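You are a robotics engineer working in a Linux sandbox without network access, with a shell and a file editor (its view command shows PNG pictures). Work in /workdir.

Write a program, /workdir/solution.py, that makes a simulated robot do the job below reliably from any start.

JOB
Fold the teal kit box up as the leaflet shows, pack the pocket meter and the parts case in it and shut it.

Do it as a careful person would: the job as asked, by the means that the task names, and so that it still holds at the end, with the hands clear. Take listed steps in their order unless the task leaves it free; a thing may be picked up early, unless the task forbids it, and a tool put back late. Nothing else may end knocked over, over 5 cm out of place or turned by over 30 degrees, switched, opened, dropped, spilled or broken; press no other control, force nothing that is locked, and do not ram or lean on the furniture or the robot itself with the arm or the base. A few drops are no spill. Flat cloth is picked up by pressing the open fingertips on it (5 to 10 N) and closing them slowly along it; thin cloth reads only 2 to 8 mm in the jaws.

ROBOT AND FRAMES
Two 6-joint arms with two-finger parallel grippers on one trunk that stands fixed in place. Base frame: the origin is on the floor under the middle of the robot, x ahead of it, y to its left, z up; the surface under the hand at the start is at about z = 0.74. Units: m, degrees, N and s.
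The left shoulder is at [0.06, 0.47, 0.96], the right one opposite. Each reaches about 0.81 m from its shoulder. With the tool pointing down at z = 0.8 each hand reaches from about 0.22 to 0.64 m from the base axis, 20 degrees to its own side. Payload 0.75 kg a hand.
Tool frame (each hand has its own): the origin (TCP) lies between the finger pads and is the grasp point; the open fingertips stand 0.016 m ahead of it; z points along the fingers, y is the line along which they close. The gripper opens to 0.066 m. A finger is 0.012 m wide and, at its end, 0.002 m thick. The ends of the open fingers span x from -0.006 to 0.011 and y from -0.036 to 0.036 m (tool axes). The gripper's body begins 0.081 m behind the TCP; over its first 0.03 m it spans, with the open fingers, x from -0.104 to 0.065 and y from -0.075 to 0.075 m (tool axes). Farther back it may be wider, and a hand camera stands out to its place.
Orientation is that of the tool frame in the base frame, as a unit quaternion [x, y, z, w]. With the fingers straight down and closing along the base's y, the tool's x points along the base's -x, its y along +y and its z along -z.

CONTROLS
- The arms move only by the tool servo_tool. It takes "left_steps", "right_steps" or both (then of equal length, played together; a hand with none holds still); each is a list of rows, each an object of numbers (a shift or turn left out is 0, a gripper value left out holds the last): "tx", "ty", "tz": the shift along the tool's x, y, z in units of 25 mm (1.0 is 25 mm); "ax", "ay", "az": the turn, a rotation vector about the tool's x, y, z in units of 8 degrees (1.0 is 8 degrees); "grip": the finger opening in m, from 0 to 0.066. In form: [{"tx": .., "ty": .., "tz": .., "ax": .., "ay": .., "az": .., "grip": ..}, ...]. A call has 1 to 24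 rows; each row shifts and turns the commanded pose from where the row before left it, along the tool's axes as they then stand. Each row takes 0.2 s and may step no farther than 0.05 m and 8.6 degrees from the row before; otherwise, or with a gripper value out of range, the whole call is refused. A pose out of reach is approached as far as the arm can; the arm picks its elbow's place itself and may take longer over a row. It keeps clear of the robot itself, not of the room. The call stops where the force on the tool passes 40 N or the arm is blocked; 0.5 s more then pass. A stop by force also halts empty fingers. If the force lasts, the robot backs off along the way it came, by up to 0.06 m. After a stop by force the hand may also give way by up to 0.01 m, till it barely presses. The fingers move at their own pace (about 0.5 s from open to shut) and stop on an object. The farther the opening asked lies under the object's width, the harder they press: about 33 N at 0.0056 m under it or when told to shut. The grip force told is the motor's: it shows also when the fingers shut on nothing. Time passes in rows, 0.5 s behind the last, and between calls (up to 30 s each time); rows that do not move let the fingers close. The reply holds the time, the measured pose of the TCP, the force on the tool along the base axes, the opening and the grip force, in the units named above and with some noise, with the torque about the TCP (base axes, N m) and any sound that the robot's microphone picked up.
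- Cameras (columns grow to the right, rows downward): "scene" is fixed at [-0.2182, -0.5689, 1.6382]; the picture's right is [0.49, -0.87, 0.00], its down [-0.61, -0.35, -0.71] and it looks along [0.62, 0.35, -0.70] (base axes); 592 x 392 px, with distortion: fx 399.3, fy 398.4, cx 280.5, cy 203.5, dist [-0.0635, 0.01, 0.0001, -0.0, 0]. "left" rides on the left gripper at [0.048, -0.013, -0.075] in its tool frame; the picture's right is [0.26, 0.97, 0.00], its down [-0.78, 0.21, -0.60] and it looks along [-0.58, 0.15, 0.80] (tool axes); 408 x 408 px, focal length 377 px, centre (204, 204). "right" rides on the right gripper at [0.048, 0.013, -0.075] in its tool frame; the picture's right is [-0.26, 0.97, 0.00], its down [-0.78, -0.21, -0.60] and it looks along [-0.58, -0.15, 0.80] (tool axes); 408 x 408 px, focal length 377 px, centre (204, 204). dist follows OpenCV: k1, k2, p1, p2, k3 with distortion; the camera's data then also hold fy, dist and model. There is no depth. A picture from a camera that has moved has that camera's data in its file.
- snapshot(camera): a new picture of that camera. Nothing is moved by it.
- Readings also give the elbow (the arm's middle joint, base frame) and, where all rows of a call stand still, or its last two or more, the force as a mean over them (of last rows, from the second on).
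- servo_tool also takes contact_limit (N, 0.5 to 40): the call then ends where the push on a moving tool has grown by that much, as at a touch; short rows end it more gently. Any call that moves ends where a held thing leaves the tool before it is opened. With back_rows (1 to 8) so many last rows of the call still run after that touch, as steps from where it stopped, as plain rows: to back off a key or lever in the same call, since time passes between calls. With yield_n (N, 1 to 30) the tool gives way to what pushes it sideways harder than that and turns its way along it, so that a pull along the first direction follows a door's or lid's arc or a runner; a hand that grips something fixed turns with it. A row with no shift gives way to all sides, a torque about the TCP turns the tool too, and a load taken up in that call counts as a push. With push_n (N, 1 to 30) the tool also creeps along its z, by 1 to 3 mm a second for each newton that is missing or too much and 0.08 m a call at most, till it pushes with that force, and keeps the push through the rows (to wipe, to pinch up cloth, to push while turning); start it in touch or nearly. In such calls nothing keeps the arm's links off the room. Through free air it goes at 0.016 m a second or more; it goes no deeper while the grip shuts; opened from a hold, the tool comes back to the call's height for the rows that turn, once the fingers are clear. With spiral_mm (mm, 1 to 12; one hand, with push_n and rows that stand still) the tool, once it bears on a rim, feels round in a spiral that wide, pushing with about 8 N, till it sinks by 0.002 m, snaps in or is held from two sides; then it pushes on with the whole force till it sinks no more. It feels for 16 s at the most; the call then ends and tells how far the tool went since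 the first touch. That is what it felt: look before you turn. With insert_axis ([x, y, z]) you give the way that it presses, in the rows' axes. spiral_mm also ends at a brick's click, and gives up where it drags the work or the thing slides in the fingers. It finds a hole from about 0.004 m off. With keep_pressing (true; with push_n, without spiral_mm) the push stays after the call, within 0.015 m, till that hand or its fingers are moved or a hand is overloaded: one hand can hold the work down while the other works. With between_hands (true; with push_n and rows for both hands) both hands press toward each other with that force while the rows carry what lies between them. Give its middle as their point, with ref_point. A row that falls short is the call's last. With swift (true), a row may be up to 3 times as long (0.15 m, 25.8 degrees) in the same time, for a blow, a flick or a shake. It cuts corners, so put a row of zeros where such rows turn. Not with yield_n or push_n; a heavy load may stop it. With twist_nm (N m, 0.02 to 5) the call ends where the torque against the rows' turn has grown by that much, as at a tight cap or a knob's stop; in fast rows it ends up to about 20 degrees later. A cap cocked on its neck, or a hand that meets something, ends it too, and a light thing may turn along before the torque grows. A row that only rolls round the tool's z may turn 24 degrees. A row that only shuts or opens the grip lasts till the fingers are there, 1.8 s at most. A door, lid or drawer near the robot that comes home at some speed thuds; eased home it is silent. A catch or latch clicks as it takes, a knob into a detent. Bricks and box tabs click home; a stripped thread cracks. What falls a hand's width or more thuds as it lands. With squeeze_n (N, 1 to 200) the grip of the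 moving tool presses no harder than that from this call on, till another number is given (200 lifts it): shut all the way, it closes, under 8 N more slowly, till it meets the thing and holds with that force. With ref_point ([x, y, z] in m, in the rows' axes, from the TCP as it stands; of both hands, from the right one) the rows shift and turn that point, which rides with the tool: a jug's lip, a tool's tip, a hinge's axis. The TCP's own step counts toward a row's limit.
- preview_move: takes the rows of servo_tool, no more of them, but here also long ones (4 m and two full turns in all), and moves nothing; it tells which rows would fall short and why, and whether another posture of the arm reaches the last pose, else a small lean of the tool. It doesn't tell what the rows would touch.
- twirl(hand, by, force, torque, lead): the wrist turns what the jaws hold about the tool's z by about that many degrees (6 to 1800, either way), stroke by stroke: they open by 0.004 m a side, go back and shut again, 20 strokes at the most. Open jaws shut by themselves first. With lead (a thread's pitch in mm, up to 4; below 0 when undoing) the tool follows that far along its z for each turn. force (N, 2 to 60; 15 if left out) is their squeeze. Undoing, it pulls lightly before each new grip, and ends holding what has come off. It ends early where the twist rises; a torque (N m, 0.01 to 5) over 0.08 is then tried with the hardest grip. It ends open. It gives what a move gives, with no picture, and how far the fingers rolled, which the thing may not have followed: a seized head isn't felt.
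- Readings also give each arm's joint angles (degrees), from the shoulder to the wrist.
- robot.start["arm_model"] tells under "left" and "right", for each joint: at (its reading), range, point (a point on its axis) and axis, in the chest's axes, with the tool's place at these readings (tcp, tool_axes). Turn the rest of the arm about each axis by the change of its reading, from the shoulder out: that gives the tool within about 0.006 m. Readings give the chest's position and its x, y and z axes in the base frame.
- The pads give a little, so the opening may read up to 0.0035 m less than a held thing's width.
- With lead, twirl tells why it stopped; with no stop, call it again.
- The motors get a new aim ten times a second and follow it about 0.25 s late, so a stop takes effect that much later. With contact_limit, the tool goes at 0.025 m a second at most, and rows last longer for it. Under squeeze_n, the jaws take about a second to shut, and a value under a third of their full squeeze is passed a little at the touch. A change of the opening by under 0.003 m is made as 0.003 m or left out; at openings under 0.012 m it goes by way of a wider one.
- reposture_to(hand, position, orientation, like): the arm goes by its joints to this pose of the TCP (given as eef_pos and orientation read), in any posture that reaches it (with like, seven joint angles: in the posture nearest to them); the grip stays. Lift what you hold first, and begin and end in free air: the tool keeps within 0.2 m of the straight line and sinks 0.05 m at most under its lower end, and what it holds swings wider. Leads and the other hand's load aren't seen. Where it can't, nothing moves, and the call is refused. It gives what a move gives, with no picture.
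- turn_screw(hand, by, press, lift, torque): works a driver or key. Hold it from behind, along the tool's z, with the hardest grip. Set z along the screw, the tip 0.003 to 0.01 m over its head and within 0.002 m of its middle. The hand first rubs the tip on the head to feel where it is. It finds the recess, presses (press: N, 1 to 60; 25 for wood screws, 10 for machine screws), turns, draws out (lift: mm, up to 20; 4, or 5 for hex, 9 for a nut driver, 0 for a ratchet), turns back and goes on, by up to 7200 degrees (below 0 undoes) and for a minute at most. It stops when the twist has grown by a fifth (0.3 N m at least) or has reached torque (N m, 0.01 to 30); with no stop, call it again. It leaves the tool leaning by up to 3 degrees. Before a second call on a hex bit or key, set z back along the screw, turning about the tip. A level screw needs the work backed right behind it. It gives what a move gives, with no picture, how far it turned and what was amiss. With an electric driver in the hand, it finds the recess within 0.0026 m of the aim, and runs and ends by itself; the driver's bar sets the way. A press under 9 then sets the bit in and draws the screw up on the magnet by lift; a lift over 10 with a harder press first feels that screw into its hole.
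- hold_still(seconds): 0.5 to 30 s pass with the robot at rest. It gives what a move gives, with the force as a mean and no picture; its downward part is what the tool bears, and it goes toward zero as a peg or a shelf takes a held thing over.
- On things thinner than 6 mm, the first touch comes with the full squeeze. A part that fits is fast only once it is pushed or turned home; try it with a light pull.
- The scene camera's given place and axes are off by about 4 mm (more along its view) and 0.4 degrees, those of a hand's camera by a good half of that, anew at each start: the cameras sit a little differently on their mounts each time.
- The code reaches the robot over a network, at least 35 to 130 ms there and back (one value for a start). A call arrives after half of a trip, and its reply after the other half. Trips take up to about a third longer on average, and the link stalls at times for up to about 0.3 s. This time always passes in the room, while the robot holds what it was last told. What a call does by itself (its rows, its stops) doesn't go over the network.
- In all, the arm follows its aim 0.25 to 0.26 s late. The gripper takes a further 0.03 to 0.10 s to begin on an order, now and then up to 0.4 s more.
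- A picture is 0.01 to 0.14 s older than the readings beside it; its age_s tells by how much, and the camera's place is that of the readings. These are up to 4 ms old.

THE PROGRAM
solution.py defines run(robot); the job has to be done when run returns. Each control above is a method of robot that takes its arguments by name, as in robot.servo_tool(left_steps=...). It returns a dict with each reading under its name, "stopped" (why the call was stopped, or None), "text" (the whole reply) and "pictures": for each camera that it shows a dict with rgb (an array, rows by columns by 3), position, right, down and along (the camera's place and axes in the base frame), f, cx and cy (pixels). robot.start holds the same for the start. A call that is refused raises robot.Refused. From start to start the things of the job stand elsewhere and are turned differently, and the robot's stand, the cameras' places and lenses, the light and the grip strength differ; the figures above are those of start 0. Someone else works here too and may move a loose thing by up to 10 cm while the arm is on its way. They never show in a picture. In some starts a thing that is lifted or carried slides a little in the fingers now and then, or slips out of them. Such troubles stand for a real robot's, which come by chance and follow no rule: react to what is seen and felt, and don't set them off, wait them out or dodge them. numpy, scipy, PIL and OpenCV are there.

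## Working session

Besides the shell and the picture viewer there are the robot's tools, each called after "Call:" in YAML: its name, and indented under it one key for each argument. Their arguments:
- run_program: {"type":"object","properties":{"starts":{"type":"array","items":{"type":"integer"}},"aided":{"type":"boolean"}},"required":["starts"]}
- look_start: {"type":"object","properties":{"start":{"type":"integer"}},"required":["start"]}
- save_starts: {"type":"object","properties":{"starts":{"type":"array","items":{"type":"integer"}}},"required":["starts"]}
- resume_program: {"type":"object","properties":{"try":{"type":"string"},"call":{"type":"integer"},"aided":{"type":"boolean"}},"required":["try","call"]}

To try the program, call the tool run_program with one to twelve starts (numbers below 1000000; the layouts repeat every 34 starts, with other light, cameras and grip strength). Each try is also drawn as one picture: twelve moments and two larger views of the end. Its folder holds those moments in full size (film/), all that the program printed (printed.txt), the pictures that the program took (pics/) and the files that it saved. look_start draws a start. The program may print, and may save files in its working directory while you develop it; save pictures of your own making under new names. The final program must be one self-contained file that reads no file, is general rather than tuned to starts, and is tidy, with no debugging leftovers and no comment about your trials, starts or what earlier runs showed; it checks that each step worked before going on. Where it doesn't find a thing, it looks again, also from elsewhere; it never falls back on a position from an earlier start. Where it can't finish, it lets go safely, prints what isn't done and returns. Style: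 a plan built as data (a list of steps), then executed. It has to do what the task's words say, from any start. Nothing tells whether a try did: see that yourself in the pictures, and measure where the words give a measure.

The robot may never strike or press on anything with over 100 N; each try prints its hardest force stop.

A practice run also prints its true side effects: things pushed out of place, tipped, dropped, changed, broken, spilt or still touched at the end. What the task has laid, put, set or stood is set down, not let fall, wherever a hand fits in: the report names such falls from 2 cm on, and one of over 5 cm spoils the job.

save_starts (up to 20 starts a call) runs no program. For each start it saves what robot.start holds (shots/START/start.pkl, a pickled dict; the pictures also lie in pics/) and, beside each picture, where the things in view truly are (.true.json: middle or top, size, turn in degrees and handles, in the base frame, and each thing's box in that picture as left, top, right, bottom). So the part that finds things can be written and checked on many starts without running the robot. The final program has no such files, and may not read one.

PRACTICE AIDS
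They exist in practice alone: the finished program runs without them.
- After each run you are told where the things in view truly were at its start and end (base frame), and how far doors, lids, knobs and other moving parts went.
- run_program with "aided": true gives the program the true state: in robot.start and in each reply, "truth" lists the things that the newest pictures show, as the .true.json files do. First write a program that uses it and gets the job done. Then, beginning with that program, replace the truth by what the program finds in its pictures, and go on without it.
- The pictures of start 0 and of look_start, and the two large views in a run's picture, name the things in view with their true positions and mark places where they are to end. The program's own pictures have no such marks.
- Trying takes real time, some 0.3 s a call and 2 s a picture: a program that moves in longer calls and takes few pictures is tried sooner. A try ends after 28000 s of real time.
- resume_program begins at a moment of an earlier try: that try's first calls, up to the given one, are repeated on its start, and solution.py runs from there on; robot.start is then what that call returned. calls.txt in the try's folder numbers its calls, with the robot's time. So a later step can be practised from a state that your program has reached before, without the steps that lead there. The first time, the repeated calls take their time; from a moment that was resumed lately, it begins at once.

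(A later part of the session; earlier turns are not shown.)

Call:
run_program:
  starts: [5,8,9,10,11,12,13,14]
  aided: true

```text
start 5: the program ran to its end; ended at 1084 s after 393 calls; force stops 0; side effects: none; picture: runs/060_start5/film.png
truly, at the start (base frame, m): teal kit box middle [0.342, -0.006, 0.741], turned 163.0 degrees; pocket meter middle [0.462, 0.326, 0.748], turned 92.0 degrees; parts case middle [0.43, -0.354, 0.748], turned 90.0 degrees; teal kit box inner wall middle [0.392, 0.153, 0.741], turned to -0.0 degrees (shut 90.0, open 0.0); teal kit box wall top middle [0.384, 0.127, 0.741], turned to -0.0 degrees (shut 90.0, open 0.0); teal kit box front wall middle [0.376, 0.1, 0.741], turned to -0.0 degrees (shut 90.0, open 0.0); teal kit box left front ear middle [0.482, 0.068, 0.741], turned to -0.0 degrees (shut 90.0, open 0.0); teal kit box back wall middle [0.309, -0.112, 0.741], turned to -0.0 degrees (shut 90.0, open 0.0); teal kit box left back ear middle [0.415, -0.145, 0.741], turned to 0.0 degrees (shut 90.0, open 0.0); teal kit box lid middle [0.277, -0.213, 0.741], turned to 0.0 degrees (shut 90.0, open 0.0); teal kit box left lid wing middle [0.372, -0.247, 0.741], turned to 0.0 degrees (shut 90.0, open 0.0); teal kit box right back ear middle [0.203, -0.078, 0.741], turned to 0.0 degrees (shut 90.0, open 0.0); teal kit box right side middle [0.236, 0.027, 0.741], turned to 0.0 degrees (shut 90.0, open 0.0); teal kit box left side middle [0.448, -0.039, 0.741], turned to 0.0 degrees (shut 90.0, open 0.0); teal kit box right lid wing middle [0.18, -0.186, 0.741], turned to 0.0 degrees (shut 90.0, open 0.0); teal kit box lid flap middle [0.247, -0.31, 0.741], turned to 0.0 degrees (shut 90.0, open 0.0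)
truly, at the end (base frame, m): teal kit box middle [0.379, 0.022, 0.741], turned -180.0 degrees; pocket meter middle [0.381, 0.052, 0.751], turned 90.0 degrees; teal kit box inside top [0.379, 0.02, 0.743], turned -180.0 degrees; parts case middle [0.383, -0.018, 0.751], turned 90.0 degrees; teal kit box wall top middle [0.378, 0.106, 0.791], turned to 88.1 degrees (shut 90.0, open 0.0); teal kit box front wall middle [0.378, 0.109, 0.766], turned to 89.4 degrees (shut 90.0, open 0.0); teal kit box right back ear middle [0.319, -0.061, 0.766], turned to 90.8 degrees (shut 90.0, open 0.0); teal kit box back wall middle [0.379, -0.064, 0.766], turned to 90.4 degrees (shut 90.0, open 0.0); teal kit box left back ear middle [0.438, -0.061, 0.766], turned to 89.9 degrees (shut 90.0, open 0.0); teal kit box lid middle [0.379, 0.017, 0.787], turned to 91.9 degrees (shut 90.0, open 0.0); teal kit box right side middle [0.292, 0.022, 0.766], turned to 89.5 degrees (shut 90.0, open 0.0); teal kit box right lid wing middle [0.296, 0.02, 0.768], turned to 87.9 degrees (shut 90.0, open 0.0); teal kit box left side middle [0.465, 0.022, 0.766], turned to 89.5 degrees (shut 90.0, open 0.0); box leaflet middle [0.696, -0.112, 0.873], turned -105.0 degrees
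truly, parts that move: teal kit box inner wall turns from 90 (shut) to 0 (open) degrees: -0 at the start, -0.1 to 109.4 on the way, 91.1 at the end; teal kit box wall top turns from 90 (shut) to 0 (open) degrees: -0 at the start, -0.4 to 97.2 on the way, 88.1 at the end; teal kit box front wall turns from 90 (shut) to 0 (open) degrees: -0 at the start, -1.2 to 90.6 on the way, 89.4 at the end; teal kit box left front ear turns from 90 (shut) to 0 (open) degrees: -0 at the start, -27.9 to 150.1 on the way, 89.6 at the end; teal kit box back wall turns from 90 (shut) to 0 (open) degrees: -0 at the start, -3.6 to 90.8 on the way, 90.4 at the end; teal kit box left back ear turns from 90 (shut) to 0 (open) degrees: 0 at the start, -27.9 to 150.5 on the way, 89.9 at the end; teal kit box lid turns from 90 (shut) to 0 (open) degrees: 0 at the start, -8.8 to 91.9 on the way, 91.9 at the end; teal kit box left lid wing turns from 90 (shut) to 0 (open) degrees: 0 at the start, 0 to 146.2 on the way, 87.9 at the end

start 8: the program ran to its end; ended at 1106 s after 400 calls; force stops 2, the hardest at 40 N; side effects: none; picture: runs/060_start8/film.png
truly, at the start (base frame, m): teal kit box middle [0.393, 0.009, 0.741], turned -155.0 degrees; pocket meter middle [0.495, 0.344, 0.748], turned 0.0 degrees; teal kit box inside top [0.394, 0.008, 0.743], turned -155.0 degrees; parts case middle [0.341, -0.35, 0.748], turned -139.0 degrees; teal kit box back wall middle [0.44, -0.091, 0.741], turned to -0.0 degrees (shut 90.0, open 0.0); teal kit box right back ear middle [0.34, -0.138, 0.741], turned to 0.0 degrees (shut 90.0, open 0.0); teal kit box right lid wing middle [0.395, -0.233, 0.741], turned to 0.0 degrees (shut 90.0, open 0.0); teal kit box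 lid middle [0.485, -0.187, 0.741], turned to 0.0 degrees (shut 90.0, open 0.0); teal kit box front wall middle [0.346, 0.11, 0.741], turned to -0.0 degrees (shut 90.0, open 0.0); teal kit box right side middle [0.292, -0.038, 0.741], turned to 0.0 degrees (shut 90.0, open 0.0); teal kit box wall top middle [0.334, 0.135, 0.741], turned to -0.0 degrees (shut 90.0, open 0.0); teal kit box inner wall middle [0.322, 0.16, 0.741], turned to 0.0 degrees (shut 90.0, open 0.0); teal kit box left back ear middle [0.54, -0.044, 0.741], turned to 0.0 degrees (shut 90.0, open 0.0); teal kit box right front ear middle [0.245, 0.064, 0.741], turned to -0.0 degrees (shut 90.0, open 0.0); teal kit box left lid wing middle [0.578, -0.147, 0.741], turned to 0.0 degrees (shut 90.0, open 0.0); teal kit box left front ear middle [0.446, 0.158, 0.741], turned to -0.0 degrees (shut 90.0, open 0.0)
truly, at the end (base frame, m): teal kit box middle [0.372, 0.0, 0.741], turned -174.0 degrees; pocket meter middle [0.535, 0.35, 0.748], turned 91.0 degrees; parts case middle [0.502, -0.359, 0.748], turned -1.0 degrees; teal kit box lid flap middle [0.406, -0.317, 0.742], turned to 0.1 degrees (shut 90.0, open 0.0); teal kit box right lid wing middle [0.295, -0.23, 0.742], turned to 0.1 degrees (shut 90.0, open 0.0); teal kit box lid middle [0.395, -0.216, 0.741], turned to -0.0 degrees (shut 90.0, open 0.0); teal kit box wall top middle [0.36, 0.116, 0.783], turned to 43.3 degrees (shut 90.0, open 0.0); orange pulley middle [0.401, 0.525, 0.762], turned 180.0 degrees; teal kit box inner wall middle [0.362, 0.094, 0.797], turned to 61.1 degrees (shut 90.0, open 0.0); pulley rest middle [0.4, 0.525, 0.745], turned -90.0 degrees; teal kit box left lid wing middle [0.496, -0.209, 0.742], turned to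 0.2 degrees (shut 90.0, open 0.0); teal kit box front wall middle [0.362, 0.101, 0.761], turned to 51.6 degrees (shut 90.0, open 0.0); teal kit box right back ear middle [0.321, -0.09, 0.768], turned to 89.2 degrees (shut 90.0, open 0.0); teal kit box back wall middle [0.384, -0.111, 0.741], turned to -0.0 degrees (shut 90.0, open 0.0); teal kit box right front ear middle [0.305, 0.076, 0.768], turned to 90.6 degrees (shut 90.0, open 0.0); teal kit box left front ear middle [0.423, 0.09, 0.768], turned to 88.6 degrees (shut 90.0, open 0.0)
truly, parts that move: teal kit box back wall turns from 90 (shut) to 0 (open) degrees: -0 at the start, -2.9 to 0.9 on the way, -0 at the end; teal kit box right back ear turns from 90 (shut) to 0 (open) degrees: 0 at the start, -25.2 to 150.6 on the way, 89.2 at the end; teal kit box right lid wing turns from 90 (shut) to 0 (open) degrees: 0 at the start, 0 to 0.1 on the way, 0.1 at the end; teal kit box lid turns from 90 (shut) to 0 (open) degrees: 0 at the start, -0.6 to 2.8 on the way, -0 at the end; teal kit box front wall turns from 90 (shut) to 0 (open) degrees: -0 at the start, -3.4 to 90.9 on the way, 51.6 at the end; teal kit box right side turns from 90 (shut) to 0 (open) degrees: 0 at the start, 0 to 145.2 on the way, 86 at the end; teal kit box wall top turns from 90 (shut) to 0 (open) degrees: -0 at the start, -0.3 to 97.8 on the way, 43.3 at the end; teal kit box inner wall turns from 90 (shut) to 0 (open) degrees: 0 at the start, 0 to 125.1 on the way, 61.1 at the end

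start 9: the program ran to its end; ended at 1076 s after 387 calls; force stops 0; side effects: none; picture: runs/060_start9/film.png
truly, at the start (base frame, m): teal kit box middle [0.324, 0.048, 0.741], turned 153.0 degrees; pocket meter middle [0.481, 0.353, 0.748], turned 127.0 degrees; parts case middle [0.442, -0.279, 0.748], turned 36.0 degrees; teal kit box left back ear middle [0.372, -0.101, 0.741], turned to 0.0 degrees (shut 90.0, open 0.0); teal kit box back wall middle [0.273, -0.05, 0.741], turned to -0.0 degrees (shut 90.0, open 0.0); teal kit box left side middle [0.423, -0.003, 0.741], turned to -0.0 degrees (shut 90.0, open 0.0); teal kit box inner wall middle [0.401, 0.196, 0.741], turned to -0.0 degrees (shut 90.0, open 0.0); teal kit box wall top middle [0.388, 0.172, 0.741], turned to -0.0 degrees (shut 90.0, open 0.0); teal kit box front wall middle [0.375, 0.147, 0.741], turned to -0.0 degrees (shut 90.0, open 0.0); teal kit box right front ear middle [0.277, 0.199, 0.741], turned to -0.0 degrees (shut 90.0, open 0.0); teal kit box left lid wing middle [0.312, -0.194, 0.741], turned to 0.0 degrees (shut 90.0, open 0.0); teal kit box lid middle [0.224, -0.145, 0.741], turned to 0.0 degrees (shut 90.0, open 0.0); teal kit box right side middle [0.225, 0.099, 0.741], turned to 0.0 degrees (shut 90.0, open 0.0); teal kit box left front ear middle [0.474, 0.097, 0.741], turned to -0.0 degrees (shut 90.0, open 0.0); box leaflet middle [0.669, -0.015, 0.873], turned -86.0 degrees; orange pulley middle [0.351, 0.525, 0.762], turned 180.0 degrees
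truly, at the end (base frame, m): teal kit box middle [0.365, 0.024, 0.742], turned 178.0 degrees; pocket meter middle [0.522, 0.4, 0.748], turned -1.0 degrees; teal kit box inside top [0.365, 0.022, 0.743], turned 178.0 degrees; parts case middle [0.494, -0.369, 0.748], turned 180.0 degrees; teal kit box lid flap middle [0.355, -0.295, 0.748], turned to 1.1 degrees (shut 90.0, open 0.0); teal kit box lid middle [0.358, -0.193, 0.744], turned to 2.0 degrees (shut 90.0, open 0.0); teal kit box right lid wing middle [0.257, -0.194, 0.745], turned to 0.2 degrees (shut 90.0, open 0.0); orange pulley middle [0.351, 0.525, 0.762], turned 180.0 degrees; teal kit box wall top middle [0.367, 0.107, 0.791], turned to 89.0 degrees (shut 90.0, open 0.0); teal kit box left lid wing middle [0.459, -0.199, 0.745], turned to 0.2 degrees (shut 90.0, open 0.0); pulley rest middle [0.35, 0.525, 0.745], turned -90.0 degrees; teal kit box front wall middle [0.367, 0.111, 0.766], turned to 89.4 degrees (shut 90.0, open 0.0); teal kit box inner wall middle [0.367, 0.104, 0.766], turned to 90.2 degrees (shut 90.0, open 0.0); teal kit box back wall middle [0.361, -0.087, 0.742], turned to -0.0 degrees (shut 90.0, open 0.0); teal kit box right back ear middle [0.303, -0.057, 0.766], turned to 90.4 degrees (shut 90.0, open 0.0); teal kit box left back ear middle [0.421, -0.061, 0.766], turned to 89.3 degrees (shut 90.0, open 0.0)
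truly, parts that move: teal kit box left back ear turns from 90 (shut) to 0 (open) degrees: 0 at the start, -27 to 150.4 on the way, 89.3 at the end; teal kit box back wall turns from 90 (shut) to 0 (open) degrees: -0 at the start, -0.5 to 10.1 on the way, -0 at the end; teal kit box left side turns from 90 (shut) to 0 (open) degrees: -0 at the start, -0 to 145.8 on the way, 89.3 at the end; teal kit box inner wall turns from 90 (shut) to 0 (open) degrees: -0 at the start, -0.1 to 109.8 on the way, 90.2 at the end; teal kit box wall top turns from 90 (shut) to 0 (open) degrees: -0 at the start, -0.1 to 97.9 on the way, 89 at the end; teal kit box front wall turns from 90 (shut) to 0 (open) degrees: -0 at the start, -2.4 to 90.6 on the way, 89.4 at the end; teal kit box right front ear turns from 90 (shut) to 0 (open) degrees: -0 at the start, -28.1 to 151.9 on the way, 89.6 at the end; teal kit box left lid wing turns from 90 (shut) to 0 (open) degrees: 0 at the start, 0 to 0.3 on the way, 0.2 at the end

start 10: the program ran to its end; ended at 1179 s after 387 calls; force stops 4, the hardest at 57 N; side effects: none; picture: runs/060_start10/film.png
truly, at the start (base frame, m): teal kit box middle [0.385, 0.093, 0.741], turned 151.0 degrees; pocket meter middle [0.499, 0.487, 0.748], turned 151.0 degrees; teal kit box inside top [0.384, 0.091, 0.743], turned 151.0 degrees; parts case middle [0.465, -0.24, 0.748], turned 11.0 degrees; teal kit box right front ear middle [0.343, 0.245, 0.741], turned to -0.0 degrees (shut 90.0, open 0.0); teal kit box back wall middle [0.33, -0.004, 0.741], turned to -0.0 degrees (shut 90.0, open 0.0); teal kit box lid middle [0.278, -0.097, 0.741], turned to -0.0 degrees (shut 90.0, open 0.0); teal kit box right side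 middle [0.288, 0.147, 0.741], turned to 0.0 degrees (shut 90.0, open 0.0); teal kit box front wall middle [0.44, 0.189, 0.741], turned to -0.0 degrees (shut 90.0, open 0.0); teal kit box wall top middle [0.453, 0.214, 0.741], turned to -0.0 degrees (shut 90.0, open 0.0); teal kit box inner wall middle [0.467, 0.238, 0.741], turned to -0.0 degrees (shut 90.0, open 0.0); teal kit box right back ear middle [0.234, 0.051, 0.741], turned to 0.0 degrees (shut 90.0, open 0.0); teal kit box right lid wing middle [0.188, -0.05, 0.741], turned to 0.0 degrees (shut 90.0, open 0.0); teal kit box left lid wing middle [0.364, -0.149, 0.741], turned to 0.0 degrees (shut 90.0, open 0.0); teal kit box left back ear middle [0.427, -0.058, 0.741], turned to 0.0 degrees (shut 90.0, open 0.0); teal kit box lid flap middle [0.228, -0.185, 0.741], turned to 0.0 degrees (shut 90.0, open 0.0)
truly, at the end (base frame, m): teal kit box middle [0.377, 0.022, 0.741], turned 180.0 degrees; pocket meter middle [0.499, 0.487, 0.748], turned 151.0 degrees; teal kit box inside top [0.377, 0.02, 0.743], turned 180.0 degrees; parts case middle [0.505, -0.356, 0.748], turned 1.0 degrees; teal kit box lid flap middle [0.375, -0.292, 0.773], turned to -8.6 degrees (shut 90.0, open 0.0); teal kit box right lid wing middle [0.293, -0.192, 0.788], turned to 88.8 degrees (shut 90.0, open 0.0); teal kit box lid middle [0.376, -0.191, 0.768], turned to -19.8 degrees (shut 90.0, open 0.0); teal kit box left lid wing middle [0.459, -0.193, 0.787], turned to 85.3 degrees (shut 90.0, open 0.0); teal kit box wall top middle [0.377, 0.105, 0.791], turned to 88.0 degrees (shut 90.0, open 0.0); teal kit box front wall middle [0.377, 0.109, 0.766], turned to 89.4 degrees (shut 90.0, open 0.0); teal kit box back wall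 middle [0.376, -0.087, 0.752], turned to 24.4 degrees (shut 90.0, open 0.0); teal kit box right back ear middle [0.317, -0.061, 0.766], turned to 90.7 degrees (shut 90.0, open 0.0); teal kit box left back ear middle [0.436, -0.063, 0.766], turned to 88.3 degrees (shut 90.0, open 0.0); orange pulley middle [0.401, 0.625, 0.762], turned 180.0 degrees; teal kit box right side middle [0.29, 0.022, 0.766], turned to 89.1 degrees (shut 90.0, open 0.0); pulley rest middle [0.4, 0.625, 0.745], turned -90.0 degrees
truly, parts that move: teal kit box right front ear turns from 90 (shut) to 0 (open) degrees: -0 at the start, -28.3 to 152.3 on the way, 89.6 at the end; teal kit box back wall turns from 90 (shut) to 0 (open) degrees: -0 at the start, -1.5 to 75.2 on the way, 24.4 at the end; teal kit box lid turns from 90 (shut) to 0 (open) degrees: -0 at the start, -38.4 to 20.4 on the way, -19.8 at the end; teal kit box right side turns from 90 (shut) to 0 (open) degrees: 0 at the start, 0 to 146.8 on the way, 89.1 at the end; teal kit box front wall turns from 90 (shut) to 0 (open) degrees: -0 at the start, -2.7 to 90.6 on the way, 89.4 at the end; teal kit box wall top turns from 90 (shut) to 0 (open) degrees: -0 at the start, -0.6 to 98.1 on the way, 88 at the end; teal kit box inner wall turns from 90 (shut) to 0 (open) degrees: -0 at the start, -0.3 to 107.8 on the way, 91.2 at the end; teal kit box right back ear turns from 90 (shut) to 0 (open) degrees: 0 at the start, -28.2 to 152.7 on the way, 90.7 at the end

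start 11: the program ran to its end; ended at 1119 s after 410 calls; force stops 4, the hardest at 47 N; side effects: none; picture: runs/060_start11/film.png
truly, at the start (base frame, m): teal kit box middle [0.493, -0.027, 0.741], turned 176.0 degrees; pocket meter middle [0.468, 0.383, 0.748], turned 124.0 degrees; teal kit box inside top [0.493, -0.028, 0.743], turned 176.0 degrees; parts case middle [0.47, -0.376, 0.751], turned 154.0 degrees; teal kit box right back ear middle [0.374, -0.13, 0.741], turned to 0.0 degrees (shut 90.0, open 0.0); teal kit box right lid wing middle [0.377, -0.24, 0.742], turned to 0.0 degrees (shut 90.0, open 0.0); teal kit box back wall middle [0.485, -0.138, 0.741], turned to -0.0 degrees (shut 90.0, open 0.0); teal kit box lid middle [0.478, -0.244, 0.742], turned to 0.0 degrees (shut 90.0, open 0.0); teal kit box right side middle [0.382, -0.019, 0.741], turned to -0.0 degrees (shut 90.0, open 0.0); teal kit box lid flap middle [0.471, -0.345, 0.741], turned to -0.0 degrees (shut 90.0, open 0.0); teal kit box right front ear middle [0.39, 0.093, 0.741], turned to 0.0 degrees (shut 90.0, open 0.0); teal kit box left lid wing middle [0.578, -0.254, 0.742], turned to 0.0 degrees (shut 90.0, open 0.0); teal kit box left back ear middle [0.596, -0.145, 0.741], turned to 0.0 degrees (shut 90.0, open 0.0); teal kit box inner wall middle [0.504, 0.139, 0.741], turned to 0.0 degrees (shut 90.0, open 0.0); teal kit box wall top middle [0.502, 0.112, 0.741], turned to 0.0 degrees (shut 90.0, open 0.0); teal kit box left side middle [0.604, -0.034, 0.741], turned to -0.0 degrees (shut 90.0, open 0.0)
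truly, at the end (base frame, m): teal kit box middle [0.367, -0.005, 0.741], turned 178.0 degrees; pocket meter middle [0.499, 0.421, 0.748], turned 0.0 degrees; teal kit box inside top [0.367, -0.007, 0.743], turned 178.0 degrees; parts case middle [0.525, -0.452, 0.748], turned 1.0 degrees; teal kit box lid flap middle [0.355, -0.323, 0.742], turned to 0.2 degrees (shut 90.0, open 0.0); teal kit box lid middle [0.359, -0.222, 0.741], turned to -0.0 degrees (shut 90.0, open 0.0); teal kit box right lid wing middle [0.258, -0.221, 0.742], turned to 0.1 degrees (shut 90.0, open 0.0); teal kit box left lid wing middle [0.46, -0.229, 0.742], turned to 0.1 degrees (shut 90.0, open 0.0); orange pulley middle [0.401, 0.525, 0.762], turned 180.0 degrees; teal kit box wall top middle [0.372, 0.111, 0.784], turned to 46.7 degrees (shut 90.0, open 0.0); pulley rest middle [0.4, 0.525, 0.745], turned -90.0 degrees; teal kit box inner wall middle [0.371, 0.088, 0.796], turned to 60.0 degrees (shut 90.0, open 0.0); teal kit box back wall middle [0.363, -0.116, 0.741], turned to -0.0 degrees (shut 90.0, open 0.0); teal kit box front wall middle [0.371, 0.097, 0.761], turned to 51.9 degrees (shut 90.0, open 0.0); teal kit box right back ear middle [0.303, -0.087, 0.768], turned to 88.0 degrees (shut 90.0, open 0.0); teal kit box right front ear middle [0.311, 0.08, 0.768], turned to 90.2 degrees (shut 90.0, open 0.0)
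truly, parts that move: teal kit box right back ear turns from 90 (shut) to 0 (open) degrees: 0 at the start, -21.9 to 152.8 on the way, 88 at the end; teal kit box right lid wing turns from 90 (shut) to 0 (open) degrees: 0 at the start, 0 to 0.1 on the way, 0.1 at the end; teal kit box back wall turns from 90 (shut) to 0 (open) degrees: -0 at the start, -1.1 to 1.1 on the way, -0 at the end; teal kit box lid turns from 90 (shut) to 0 (open) degrees: 0 at the start, -0.3 to 0.9 on the way, -0 at the end; teal kit box right side turns from 90 (shut) to 0 (open) degrees: -0 at the start, -0 to 144 on the way, 85.3 at the end; teal kit box lid flap turns from 90 (shut) to 0 (open) degrees: -0 at the start, -0 to 0.3 on the way, 0.2 at the end; teal kit box right front ear turns from 90 (shut) to 0 (open) degrees: 0 at the start, -22 to 151.5 on the way, 90.2 at the end; teal kit box left lid wing turns from 90 (shut) to 0 (open) degrees: 0 at the start, 0 to 0.1 on the way, 0.1 at the end

start 12: the program ran to its end; ended at 1045 s after 362 calls; force stops 4, the hardest at 40 N; side effects: none; picture: runs/060_start12/film.png
truly, at the start (base frame, m): teal kit box middle [0.454, 0.021, 0.741], turned -170.0 degrees; pocket meter middle [0.392, 0.313, 0.748], turned 97.0 degrees; teal kit box inside top [0.454, 0.02, 0.743], turned -170.0 degrees; parts case middle [0.502, -0.398, 0.748], turned -163.0 degrees; teal kit box right back ear middle [0.365, -0.108, 0.741], turned to 0.0 degrees (shut 90.0, open 0.0); teal kit box right lid wing middle [0.394, -0.214, 0.741], turned to 0.0 degrees (shut 90.0, open 0.0); teal kit box right side middle [0.345, 0.001, 0.741], turned to 0.0 degrees (shut 90.0, open 0.0); teal kit box inner wall middle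 [0.424, 0.185, 0.741], turned to 0.0 degrees (shut 90.0, open 0.0); teal kit box wall top middle [0.429, 0.158, 0.741], turned to -0.0 degrees (shut 90.0, open 0.0); teal kit box front wall middle [0.434, 0.131, 0.741], turned to -0.0 degrees (shut 90.0, open 0.0); teal kit box right front ear middle [0.325, 0.112, 0.741], turned to -0.0 degrees (shut 90.0, open 0.0); teal kit box back wall middle [0.474, -0.088, 0.741], turned to -0.0 degrees (shut 90.0, open 0.0); teal kit box lid middle [0.493, -0.193, 0.741], turned to 0.0 degrees (shut 90.0, open 0.0); teal kit box left front ear middle [0.543, 0.152, 0.741], turned to -0.0 degrees (shut 90.0, open 0.0); teal kit box lid flap middle [0.511, -0.292, 0.741], turned to 0.0 degrees (shut 90.0, open 0.0); teal kit box left back ear middle [0.583, -0.068, 0.741], turned to 0.0 degrees (shut 90.0, open 0.0)
truly, at the end (base frame, m): teal kit box middle [0.355, -0.027, 0.741], turned 178.0 degrees; pocket meter middle [0.54, 0.348, 0.748], turned 90.0 degrees; parts case middle [0.502, -0.398, 0.748], turned -163.0 degrees; teal kit box lid flap middle [0.343, -0.346, 0.742], turned to 0.1 degrees (shut 90.0, open 0.0); teal kit box lid middle [0.347, -0.244, 0.742], turned to -0.0 degrees (shut 90.0, open 0.0); teal kit box right lid wing middle [0.246, -0.243, 0.742], turned to 0.1 degrees (shut 90.0, open 0.0); orange pulley middle [0.401, 0.475, 0.762], turned 180.0 degrees; teal kit box left lid wing middle [0.448, -0.251, 0.742], turned to 0.1 degrees (shut 90.0, open 0.0); pulley rest middle [0.4, 0.475, 0.745], turned -90.0 degrees; teal kit box back wall middle [0.351, -0.138, 0.742], turned to 0.0 degrees (shut 90.0, open 0.0); teal kit box right back ear middle [0.29, -0.111, 0.768], turned to 82.7 degrees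 (shut 90.0, open 0.0); teal kit box left back ear middle [0.414, -0.113, 0.769], turned to 89.0 degrees (shut 90.0, open 0.0); teal kit box wall top middle [0.36, 0.089, 0.783], turned to 45.9 degrees (shut 90.0, open 0.0); blue thumb nut middle [0.35, 0.56, 0.747], turned -90.0 degrees; teal kit box inner wall middle [0.359, 0.067, 0.796], turned to 59.0 degrees (shut 90.0, open 0.0); white bearing cap middle [0.439, 0.567, 0.762], turned -90.0 degrees
truly, parts that move: teal kit box right back ear turns from 90 (shut) to 0 (open) degrees: 0 at the start, -27.9 to 152.4 on the way, 82.7 at the end; teal kit box right lid wing turns from 90 (shut) to 0 (open) degrees: 0 at the start, 0 to 0.2 on the way, 0.1 at the end; teal kit box right side turns from 90 (shut) to 0 (open) degrees: 0 at the start, 0 to 146.7 on the way, 84.9 at the end; teal kit box inner wall turns from 90 (shut) to 0 (open) degrees: 0 at the start, -0.1 to 116.8 on the way, 59 at the end; teal kit box wall top turns from 90 (shut) to 0 (open) degrees: -0 at the start, -0.4 to 97.8 on the way, 45.9 at the end; teal kit box front wall turns from 90 (shut) to 0 (open) degrees: -0 at the start, -1.3 to 91.1 on the way, 51.6 at the end; teal kit box right front ear turns from 90 (shut) to 0 (open) degrees: -0 at the start, -27.9 to 151.7 on the way, 90.3 at the end; teal kit box back wall turns from 90 (shut) to 0 (open) degrees: -0 at the start, -1.2 to 1.1 on the way, 0 at the end

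start 13: the program ran to its end; ended at 1240 s after 438 calls; force stops 0; side effects: none; picture: runs/060_start13/film.png
truly, at the start (base frame, m): teal kit box middle [0.476, 0.069, 0.741], turned 176.0 degrees; pocket meter middle [0.58, 0.393, 0.748], turned -68.0 degrees; teal kit box inside top [0.476, 0.067, 0.743], turned 176.0 degrees; parts case middle [0.472, -0.355, 0.748], turned -158.0 degrees; teal kit box right front ear middle [0.374, 0.189, 0.741], turned to -0.0 degrees (shut 90.0, open 0.0); teal kit box right lid wing middle [0.358, -0.143, 0.741], turned to 0.0 degrees (shut 90.0, open 0.0); teal kit box right side middle [0.365, 0.077, 0.741], turned to 0.0 degrees (shut 90.0, open 0.0); teal kit box right back ear middle [0.357, -0.033, 0.741], turned to 0.0 degrees (shut 90.0, open 0.0); teal kit box front wall middle [0.485, 0.18, 0.741], turned to -0.0 degrees (shut 90.0, open 0.0); teal kit box wall top middle [0.487, 0.207, 0.741], turned to -0.0 degrees (shut 90.0, open 0.0); teal kit box inner wall middle [0.489, 0.235, 0.741], turned to 0.0 degrees (shut 90.0, open 0.0); teal kit box lid middle [0.459, -0.148, 0.741], turned to 0.0 degrees (shut 90.0, open 0.0); teal kit box back wall middle [0.467, -0.042, 0.741], turned to -0.0 degrees (shut 90.0, open 0.0); teal kit box lid flap middle [0.451, -0.249, 0.741], turned to 0.0 degrees (shut 90.0, open 0.0); teal kit box left front ear middle [0.595, 0.172, 0.741], turned to -0.0 degrees (shut 90.0, open 0.0); teal kit box left lid wing middle [0.56, -0.159, 0.741], turned to 0.0 degrees (shut 90.0, open 0.0)
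truly, at the end (base frame, m): teal kit box middle [0.37, 0.258, 0.742], turned 180.0 degrees; pocket meter middle [0.374, 0.284, 0.751], turned -91.0 degrees; teal kit box inside top [0.37, 0.256, 0.743], turned 180.0 degrees; parts case middle [0.372, 0.217, 0.751], turned -90.0 degrees; teal kit box wall top middle [0.37, 0.341, 0.79], turned to 95.0 degrees (shut 90.0, open 0.0); teal kit box front wall middle [0.37, 0.345, 0.766], turned to 89.4 degrees (shut 90.0, open 0.0); teal kit box inner wall middle [0.37, 0.338, 0.766], turned to 84.1 degrees (shut 90.0, open 0.0); teal kit box lid flap middle [0.369, 0.16, 0.938], turned to 99.0 degrees (shut 90.0, open 0.0); teal kit box right side middle [0.283, 0.258, 0.766], turned to 89.8 degrees (shut 90.0, open 0.0); teal kit box right lid wing middle [0.286, 0.159, 0.863], turned to 87.7 degrees (shut 90.0, open 0.0); teal kit box lid middle [0.369, 0.14, 0.86], turned to 41.6 degrees (shut 90.0, open 0.0); teal kit box left side middle [0.456, 0.257, 0.766], turned to 89.8 degrees (shut 90.0, open 0.0); teal kit box left lid wing middle [0.453, 0.158, 0.863], turned to 85.5 degrees (shut 90.0, open 0.0); teal kit box right back ear middle [0.31, 0.175, 0.766], turned to 90.4 degrees (shut 90.0, open 0.0); teal kit box left back ear middle [0.428, 0.174, 0.766], turned to 88.9 degrees (shut 90.0, open 0.0); teal kit box back wall middle [0.369, 0.155, 0.76], turned to 49.0 degrees (shut 90.0, open 0.0)
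truly, parts that move: teal kit box right front ear turns from 90 (shut) to 0 (open) degrees: -0 at the start, -23.2 to 152.1 on the way, 89.6 at the end; teal kit box right lid wing turns from 90 (shut) to 0 (open) degrees: 0 at the start, 0 to 147.1 on the way, 87.7 at the end; teal kit box right side turns from 90 (shut) to 0 (open) degrees: 0 at the start, 0 to 144.4 on the way, 89.8 at the end; teal kit box right back ear turns from 90 (shut) to 0 (open) degrees: 0 at the start, -23.2 to 152 on the way, 90.4 at the end; teal kit box front wall turns from 90 (shut) to 0 (open) degrees: -0 at the start, -1.2 to 90.6 on the way, 89.4 at the end; teal kit box wall top turns from 90 (shut) to 0 (open) degrees: -0 at the start, -1.6 to 98.1 on the way, 95 at the end; teal kit box inner wall turns from 90 (shut) to 0 (open) degrees: 0 at the start, -1.4 to 108.1 on the way, 84.1 at the end; teal kit box lid turns from 90 (shut) to 0 (open) degrees: 0 at the start, -1.1 to 79.4 on the way, 41.6 at the end

start 14: the program ran to its end; ended at 1157 s after 412 calls; force stops 0; side effects: none; picture: runs/060_start14/film.png
truly, at the start (base frame, m): teal kit box middle [0.425, -0.041, 0.741], turned 156.0 degrees; pocket meter middle [0.352, 0.311, 0.748], turned -23.0 degrees; teal kit box inside top [0.424, -0.043, 0.743], turned 156.0 degrees; parts case middle [0.332, -0.399, 0.75], turned -150.0 degrees; teal kit box right front ear middle [0.369, 0.107, 0.741], turned to -0.0 degrees (shut 90.0, open 0.0); teal kit box back wall middle [0.379, -0.143, 0.741], turned to 0.0 degrees (shut 90.0, open 0.0); teal kit box right back ear middle [0.278, -0.097, 0.741], turned to 0.0 degrees (shut 90.0, open 0.0); teal kit box lid middle [0.336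, -0.24, 0.742], turned to 0.0 degrees (shut 90.0, open 0.0); teal kit box right lid wing middle [0.242, -0.201, 0.742], turned to 0.0 degrees (shut 90.0, open 0.0); teal kit box right side middle [0.323, 0.004, 0.741], turned to -0.0 degrees (shut 90.0, open 0.0); teal kit box front wall middle [0.47, 0.06, 0.741], turned to -0.0 degrees (shut 90.0, open 0.0); teal kit box wall top middle [0.482, 0.086, 0.741], turned to 0.0 degrees (shut 90.0, open 0.0); teal kit box inner wall middle [0.493, 0.111, 0.741], turned to 0.0 degrees (shut 90.0, open 0.0); teal kit box left back ear middle [0.481, -0.188, 0.741], turned to 0.0 degrees (shut 90.0, open 0.0); teal kit box left lid wing middle [0.427, -0.284, 0.742], turned to 0.0 degrees (shut 90.0, open 0.0); teal kit box lid flap middle [0.295, -0.332, 0.741], turned to -0.0 degrees (shut 90.0, open 0.0)
truly, at the end (base frame, m): teal kit box middle [0.369, 0.023, 0.741], turned -178.0 degrees; pocket meter middle [0.369, 0.052, 0.751], turned -89.0 degrees; teal kit box inside top [0.369, 0.022, 0.743], turned -178.0 degrees; parts case middle [0.369, -0.014, 0.751], turned -88.0 degrees; orange pulley middle [0.351, 0.475, 0.762], turned 180.0 degrees; pulley rest middle [0.35, 0.475, 0.745], turned -90.0 degrees; teal kit box wall top middle [0.367, 0.107, 0.79], turned to 91.0 degrees (shut 90.0, open 0.0); teal kit box front wall middle [0.367, 0.11, 0.766], turned to 89.4 degrees (shut 90.0, open 0.0); teal kit box inner wall middle [0.367, 0.103, 0.766], turned to 88.1 degrees (shut 90.0, open 0.0); blue thumb nut middle [0.3, 0.56, 0.747], turned -90.0 degrees; teal kit box right back ear middle [0.312, -0.061, 0.766], turned to 91.2 degrees (shut 90.0, open 0.0); teal kit box back wall middle [0.372, -0.063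, 0.766], turned to 90.5 degrees (shut 90.0, open 0.0); teal kit box left back ear middle [0.431, -0.058, 0.766], turned to 90.0 degrees (shut 90.0, open 0.0); motor parts holder middle [0.425, 0.595, 0.75], turned -90.0 degrees; blue pole shoe middle [0.457, 0.623, 0.804], turned -90.0 degrees; teal kit box lid middle [0.369, 0.019, 0.787], turned to 91.9 degrees (shut 90.0, open 0.0)
truly, parts that move: teal kit box right front ear turns from 90 (shut) to 0 (open) degrees: -0 at the start, -30.3 to 152.7 on the way, 89.6 at the end; teal kit box back wall turns from 90 (shut) to 0 (open) degrees: 0 at the start, -1.4 to 90.6 on the way, 90.5 at the end; teal kit box right back ear turns from 90 (shut) to 0 (open) degrees: 0 at the start, -30.2 to 153.3 on the way, 91.2 at the end; teal kit box lid turns from 90 (shut) to 0 (open) degrees: 0 at the start, -6 to 91.9 on the way, 91.9 at the end; teal kit box right lid wing turns from 90 (shut) to 0 (open) degrees: 0 at the start, 0 to 147 on the way, 87.9 at the end; teal kit box right side turns from 90 (shut) to 0 (open) degrees: -0 at the start, -0 to 147.3 on the way, 89.5 at the end; teal kit box front wall turns from 90 (shut) to 0 (open) degrees: -0 at the start, -2.1 to 90.6 on the way, 89.4 at the end; teal kit box wall top turns from 90 (shut) to 0 (open) degrees: 0 at the start, -0.3 to 98 on the way, 91 at the end
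```

```bash
cd /workdir; ls; ./s 060 | head -150
```

```text
dev
mk
mont
o
pics
res
runs
s
shots
solution.py
src
start0
view
== 060_start10
  acts 8:2 11:3 24:2 25:4
  [19] >> #275 heard: click, click
  [24] >> #325 right hand out of reach, approached as far as the arm can: row 21 (row 21: the arm would meet the robot's body; short by 0.008 
  [25] >> #341 stopped in row 19 (right hand): the force on the tool passed its limit at 47 N (the readings are from after the stop); the comm
  [25] !! fold in the flap: the move was stopped: stopped in row 19 (right hand): the force on the tool passed its limit at 47 N (the readin
  [25] >> #354 stopped in row 18 (right hand): the force on the tool passed its limit at 57 N (the readings are from after the stop); the comm
  [25] !! fold in the flap: the move was stopped: stopped in row 18 (right hand): the force on the tool passed its limit at 57 N (the readin
  [25] >> #367 stopped in row 18 (right hand): the force on the tool passed its limit at 46 N (the readings are from after the stop); the comm
  [25] !! fold in the flap: the move was stopped: stopped in row 18 (right hand): the force on the tool passed its limit at 46 N (the readin
  [25] >> #380 stopped in row 17 (right hand): the force on the tool passed its limit at 46 N (the readings are from after the stop); the comm
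  [25] !! fold in the flap: the move was stopped: stopped in row 17 (right hand): the force on the tool passed its limit at 46 N (the readin
  [25] !! Not done: fold in the flap; pack the pocket meter; pack the parts case; shut the lid
  [25] end #387 1179s real 1558s cpu 110s
== 060_start11
  acts 5:2 11:4 20:6
  [20] >> #327 stopped in row 19 (left hand): the force on the tool passed its limit at 40 N (the readings are from after the stop); the comma
  [20] !! lock the front: the move was stopped: stopped in row 19 (left hand): the force on the tool passed its limit at 40 N (the readings
  [20] >> #343 stopped in row 11 (left hand): the force on the tool passed its limit at 40 N (the readings are from after the stop); the comma
  [20] !! lock the front: the move was stopped: stopped in row 11 (left hand): the force on the tool passed its limit at 40 N (the readings
  [20] >> #359 stopped in row 11 (left hand): the force on the tool passed its limit at 40 N (the readings are from after the stop); the comma
  [20] !! lock the front: the move was stopped: stopped in row 11 (left hand): the force on the tool passed its limit at 40 N (the readings
  [20] >> #382 stopped in row 11 (left hand): the held thing left the tool; the commanded pose is now the measured one
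  [20] !! lock the front: the inner wall has not gone down over the ears
  [20] >> #401 stopped in row 12 (left hand): the force on the tool passed its limit at 47 N (the readings are from after the stop); the comma
  [20] !! lock the front: the move was stopped: stopped in row 12 (left hand): the force on the tool passed its limit at 47 N (the readings
  [20] !! Not done: lock the front; prise up the lid; raise the lid; fold in the far wing; fold in the near wing; fold in the flap; pack the
  [20] end #410 1119s real 1421s cpu 84s
== 060_start12
  acts 11:2 20:6
  [20] >> #278 stopped in row 18 (left hand): the force on the tool passed its limit at 40 N (the readings are from after the stop); the comma
  [20] !! lock the front: the move was stopped: stopped in row 18 (left hand): the force on the tool passed its limit at 40 N (the readings
  [20] >> #294 stopped in row 12 (left hand): the force on the tool passed its limit at 40 N (the readings are from after the stop); the comma
  [20] !! lock the front: the move was stopped: stopped in row 12 (left hand): the force on the tool passed its limit at 40 N (the readings
  [20] poor track #302 0.67
  [20] >> #311 stopped in row 11 (left hand): the force on the tool passed its limit at 40 N (the readings are from after the stop); the comma
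  [20] !! lock the front: the move was stopped: stopped in row 11 (left hand): the force on the tool passed its limit at 40 N (the readings
  [20] >> #334 stopped in row 12 (left hand): the held thing left the tool; the commanded pose is now the measured one
  [20] !! lock the front: the inner wall has not gone down over the ears
  [20] >> #353 stopped in row 11 (left hand): the force on the tool passed its limit at 40 N (the readings are from after the stop); the comma
  [20] !! lock the front: the move was stopped: stopped in row 11 (left hand): the force on the tool passed its limit at 40 N (the readings
  [20] !! Not done: lock the front; prise up the lid; raise the lid; fold in the far wing; fold in the near wing; fold in the flap; pack the
  [20] end #362 1045s real 1347s cpu 91s
== 060_start13
  acts 18:2 28:5
  [19] >> #253 heard: click, click
  [28] !! shut the lid: the flap has not gone in behind the front
  [28] poor track #400 0.20
  [28] !! shut the lid: the flap has not gone in behind the front
  [28] poor track #416 0.11
  [28] !! shut the lid: the right hand has no room for a move
  [28] !! shut the lid: the right hand has no room for a move
  [28] !! Not done: shut the lid
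  [28] end #438 1240s real 1664s cpu 117s
== 060_start14
  acts 11:2
  [19] >> #274 stopped in row 3 (left hand): the held thing left the tool; the commanded pose is now the measured one
  [19] >> #278 heard: click, click
  [28] !! The box is folded, packed and shut.
  [28] end #412 1158s real 1569s cpu 94s
== 060_start5
  acts 
  [19] >> #261 heard: click, click
  [28] !! The box is folded, packed and shut.
  [28] end #393 1084s real 1457s cpu 91s
== 060_start8
  acts 5:2 11:2 20:6
  [20] !! lock the front: the inner wall has not gone down over the ears
  [20] !! lock the front: the inner wall has not gone down over the ears
  [20] !! lock the front: the inner wall has not gone down over the ears
  [20] poor track #367 0.76
  [20] poor track #368 0.76
  [20] >> #377 stopped in row 13 (left hand): the force on the tool passed its limit at 40 N (the readings are from after the stop); the comma
  [20] !! lock the front: the move was stopped: stopped in row 13 (left hand): the force on the tool passed its limit at 40 N (the readings
  [20] >> #391 stopped in row 11 (left hand): the force on the tool passed its limit at 40 N (the readings are from after the stop); the comma
  [20] !! lock the front: the move was stopped: stopped in row 11 (left hand): the force on the tool passed its limit at 40 N (the readings
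  [20] !! Not done: lock the front; prise up the lid; raise the lid; fold in the far wing; fold in the near wing; fold in the flap; pack the
  [20] end #400 1106s real 1439s cpu 95s
== 060_start9
  acts 8:3 11:2 22:4
  [19] >> #291 stopped in row 3 (left hand): the held thing left the tool; the commanded pose is now the measured one
  [19] >> #298 heard: click, click
  [22] !! raise the lid: the fingers have missed the flap
  [22] !! raise the lid: the fingers have missed the flap
  [22] !! raise the lid: the fingers have missed the flap
  [22] !! raise the lid: the fingers have missed the flap
  [22] !! Not done: raise the lid; fold in the far wing; fold in the near wing; fold in the flap; pack the pocket meter; pack the parts case
  [22] end #387 1076s real 1429s cpu 104s
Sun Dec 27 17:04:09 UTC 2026
```

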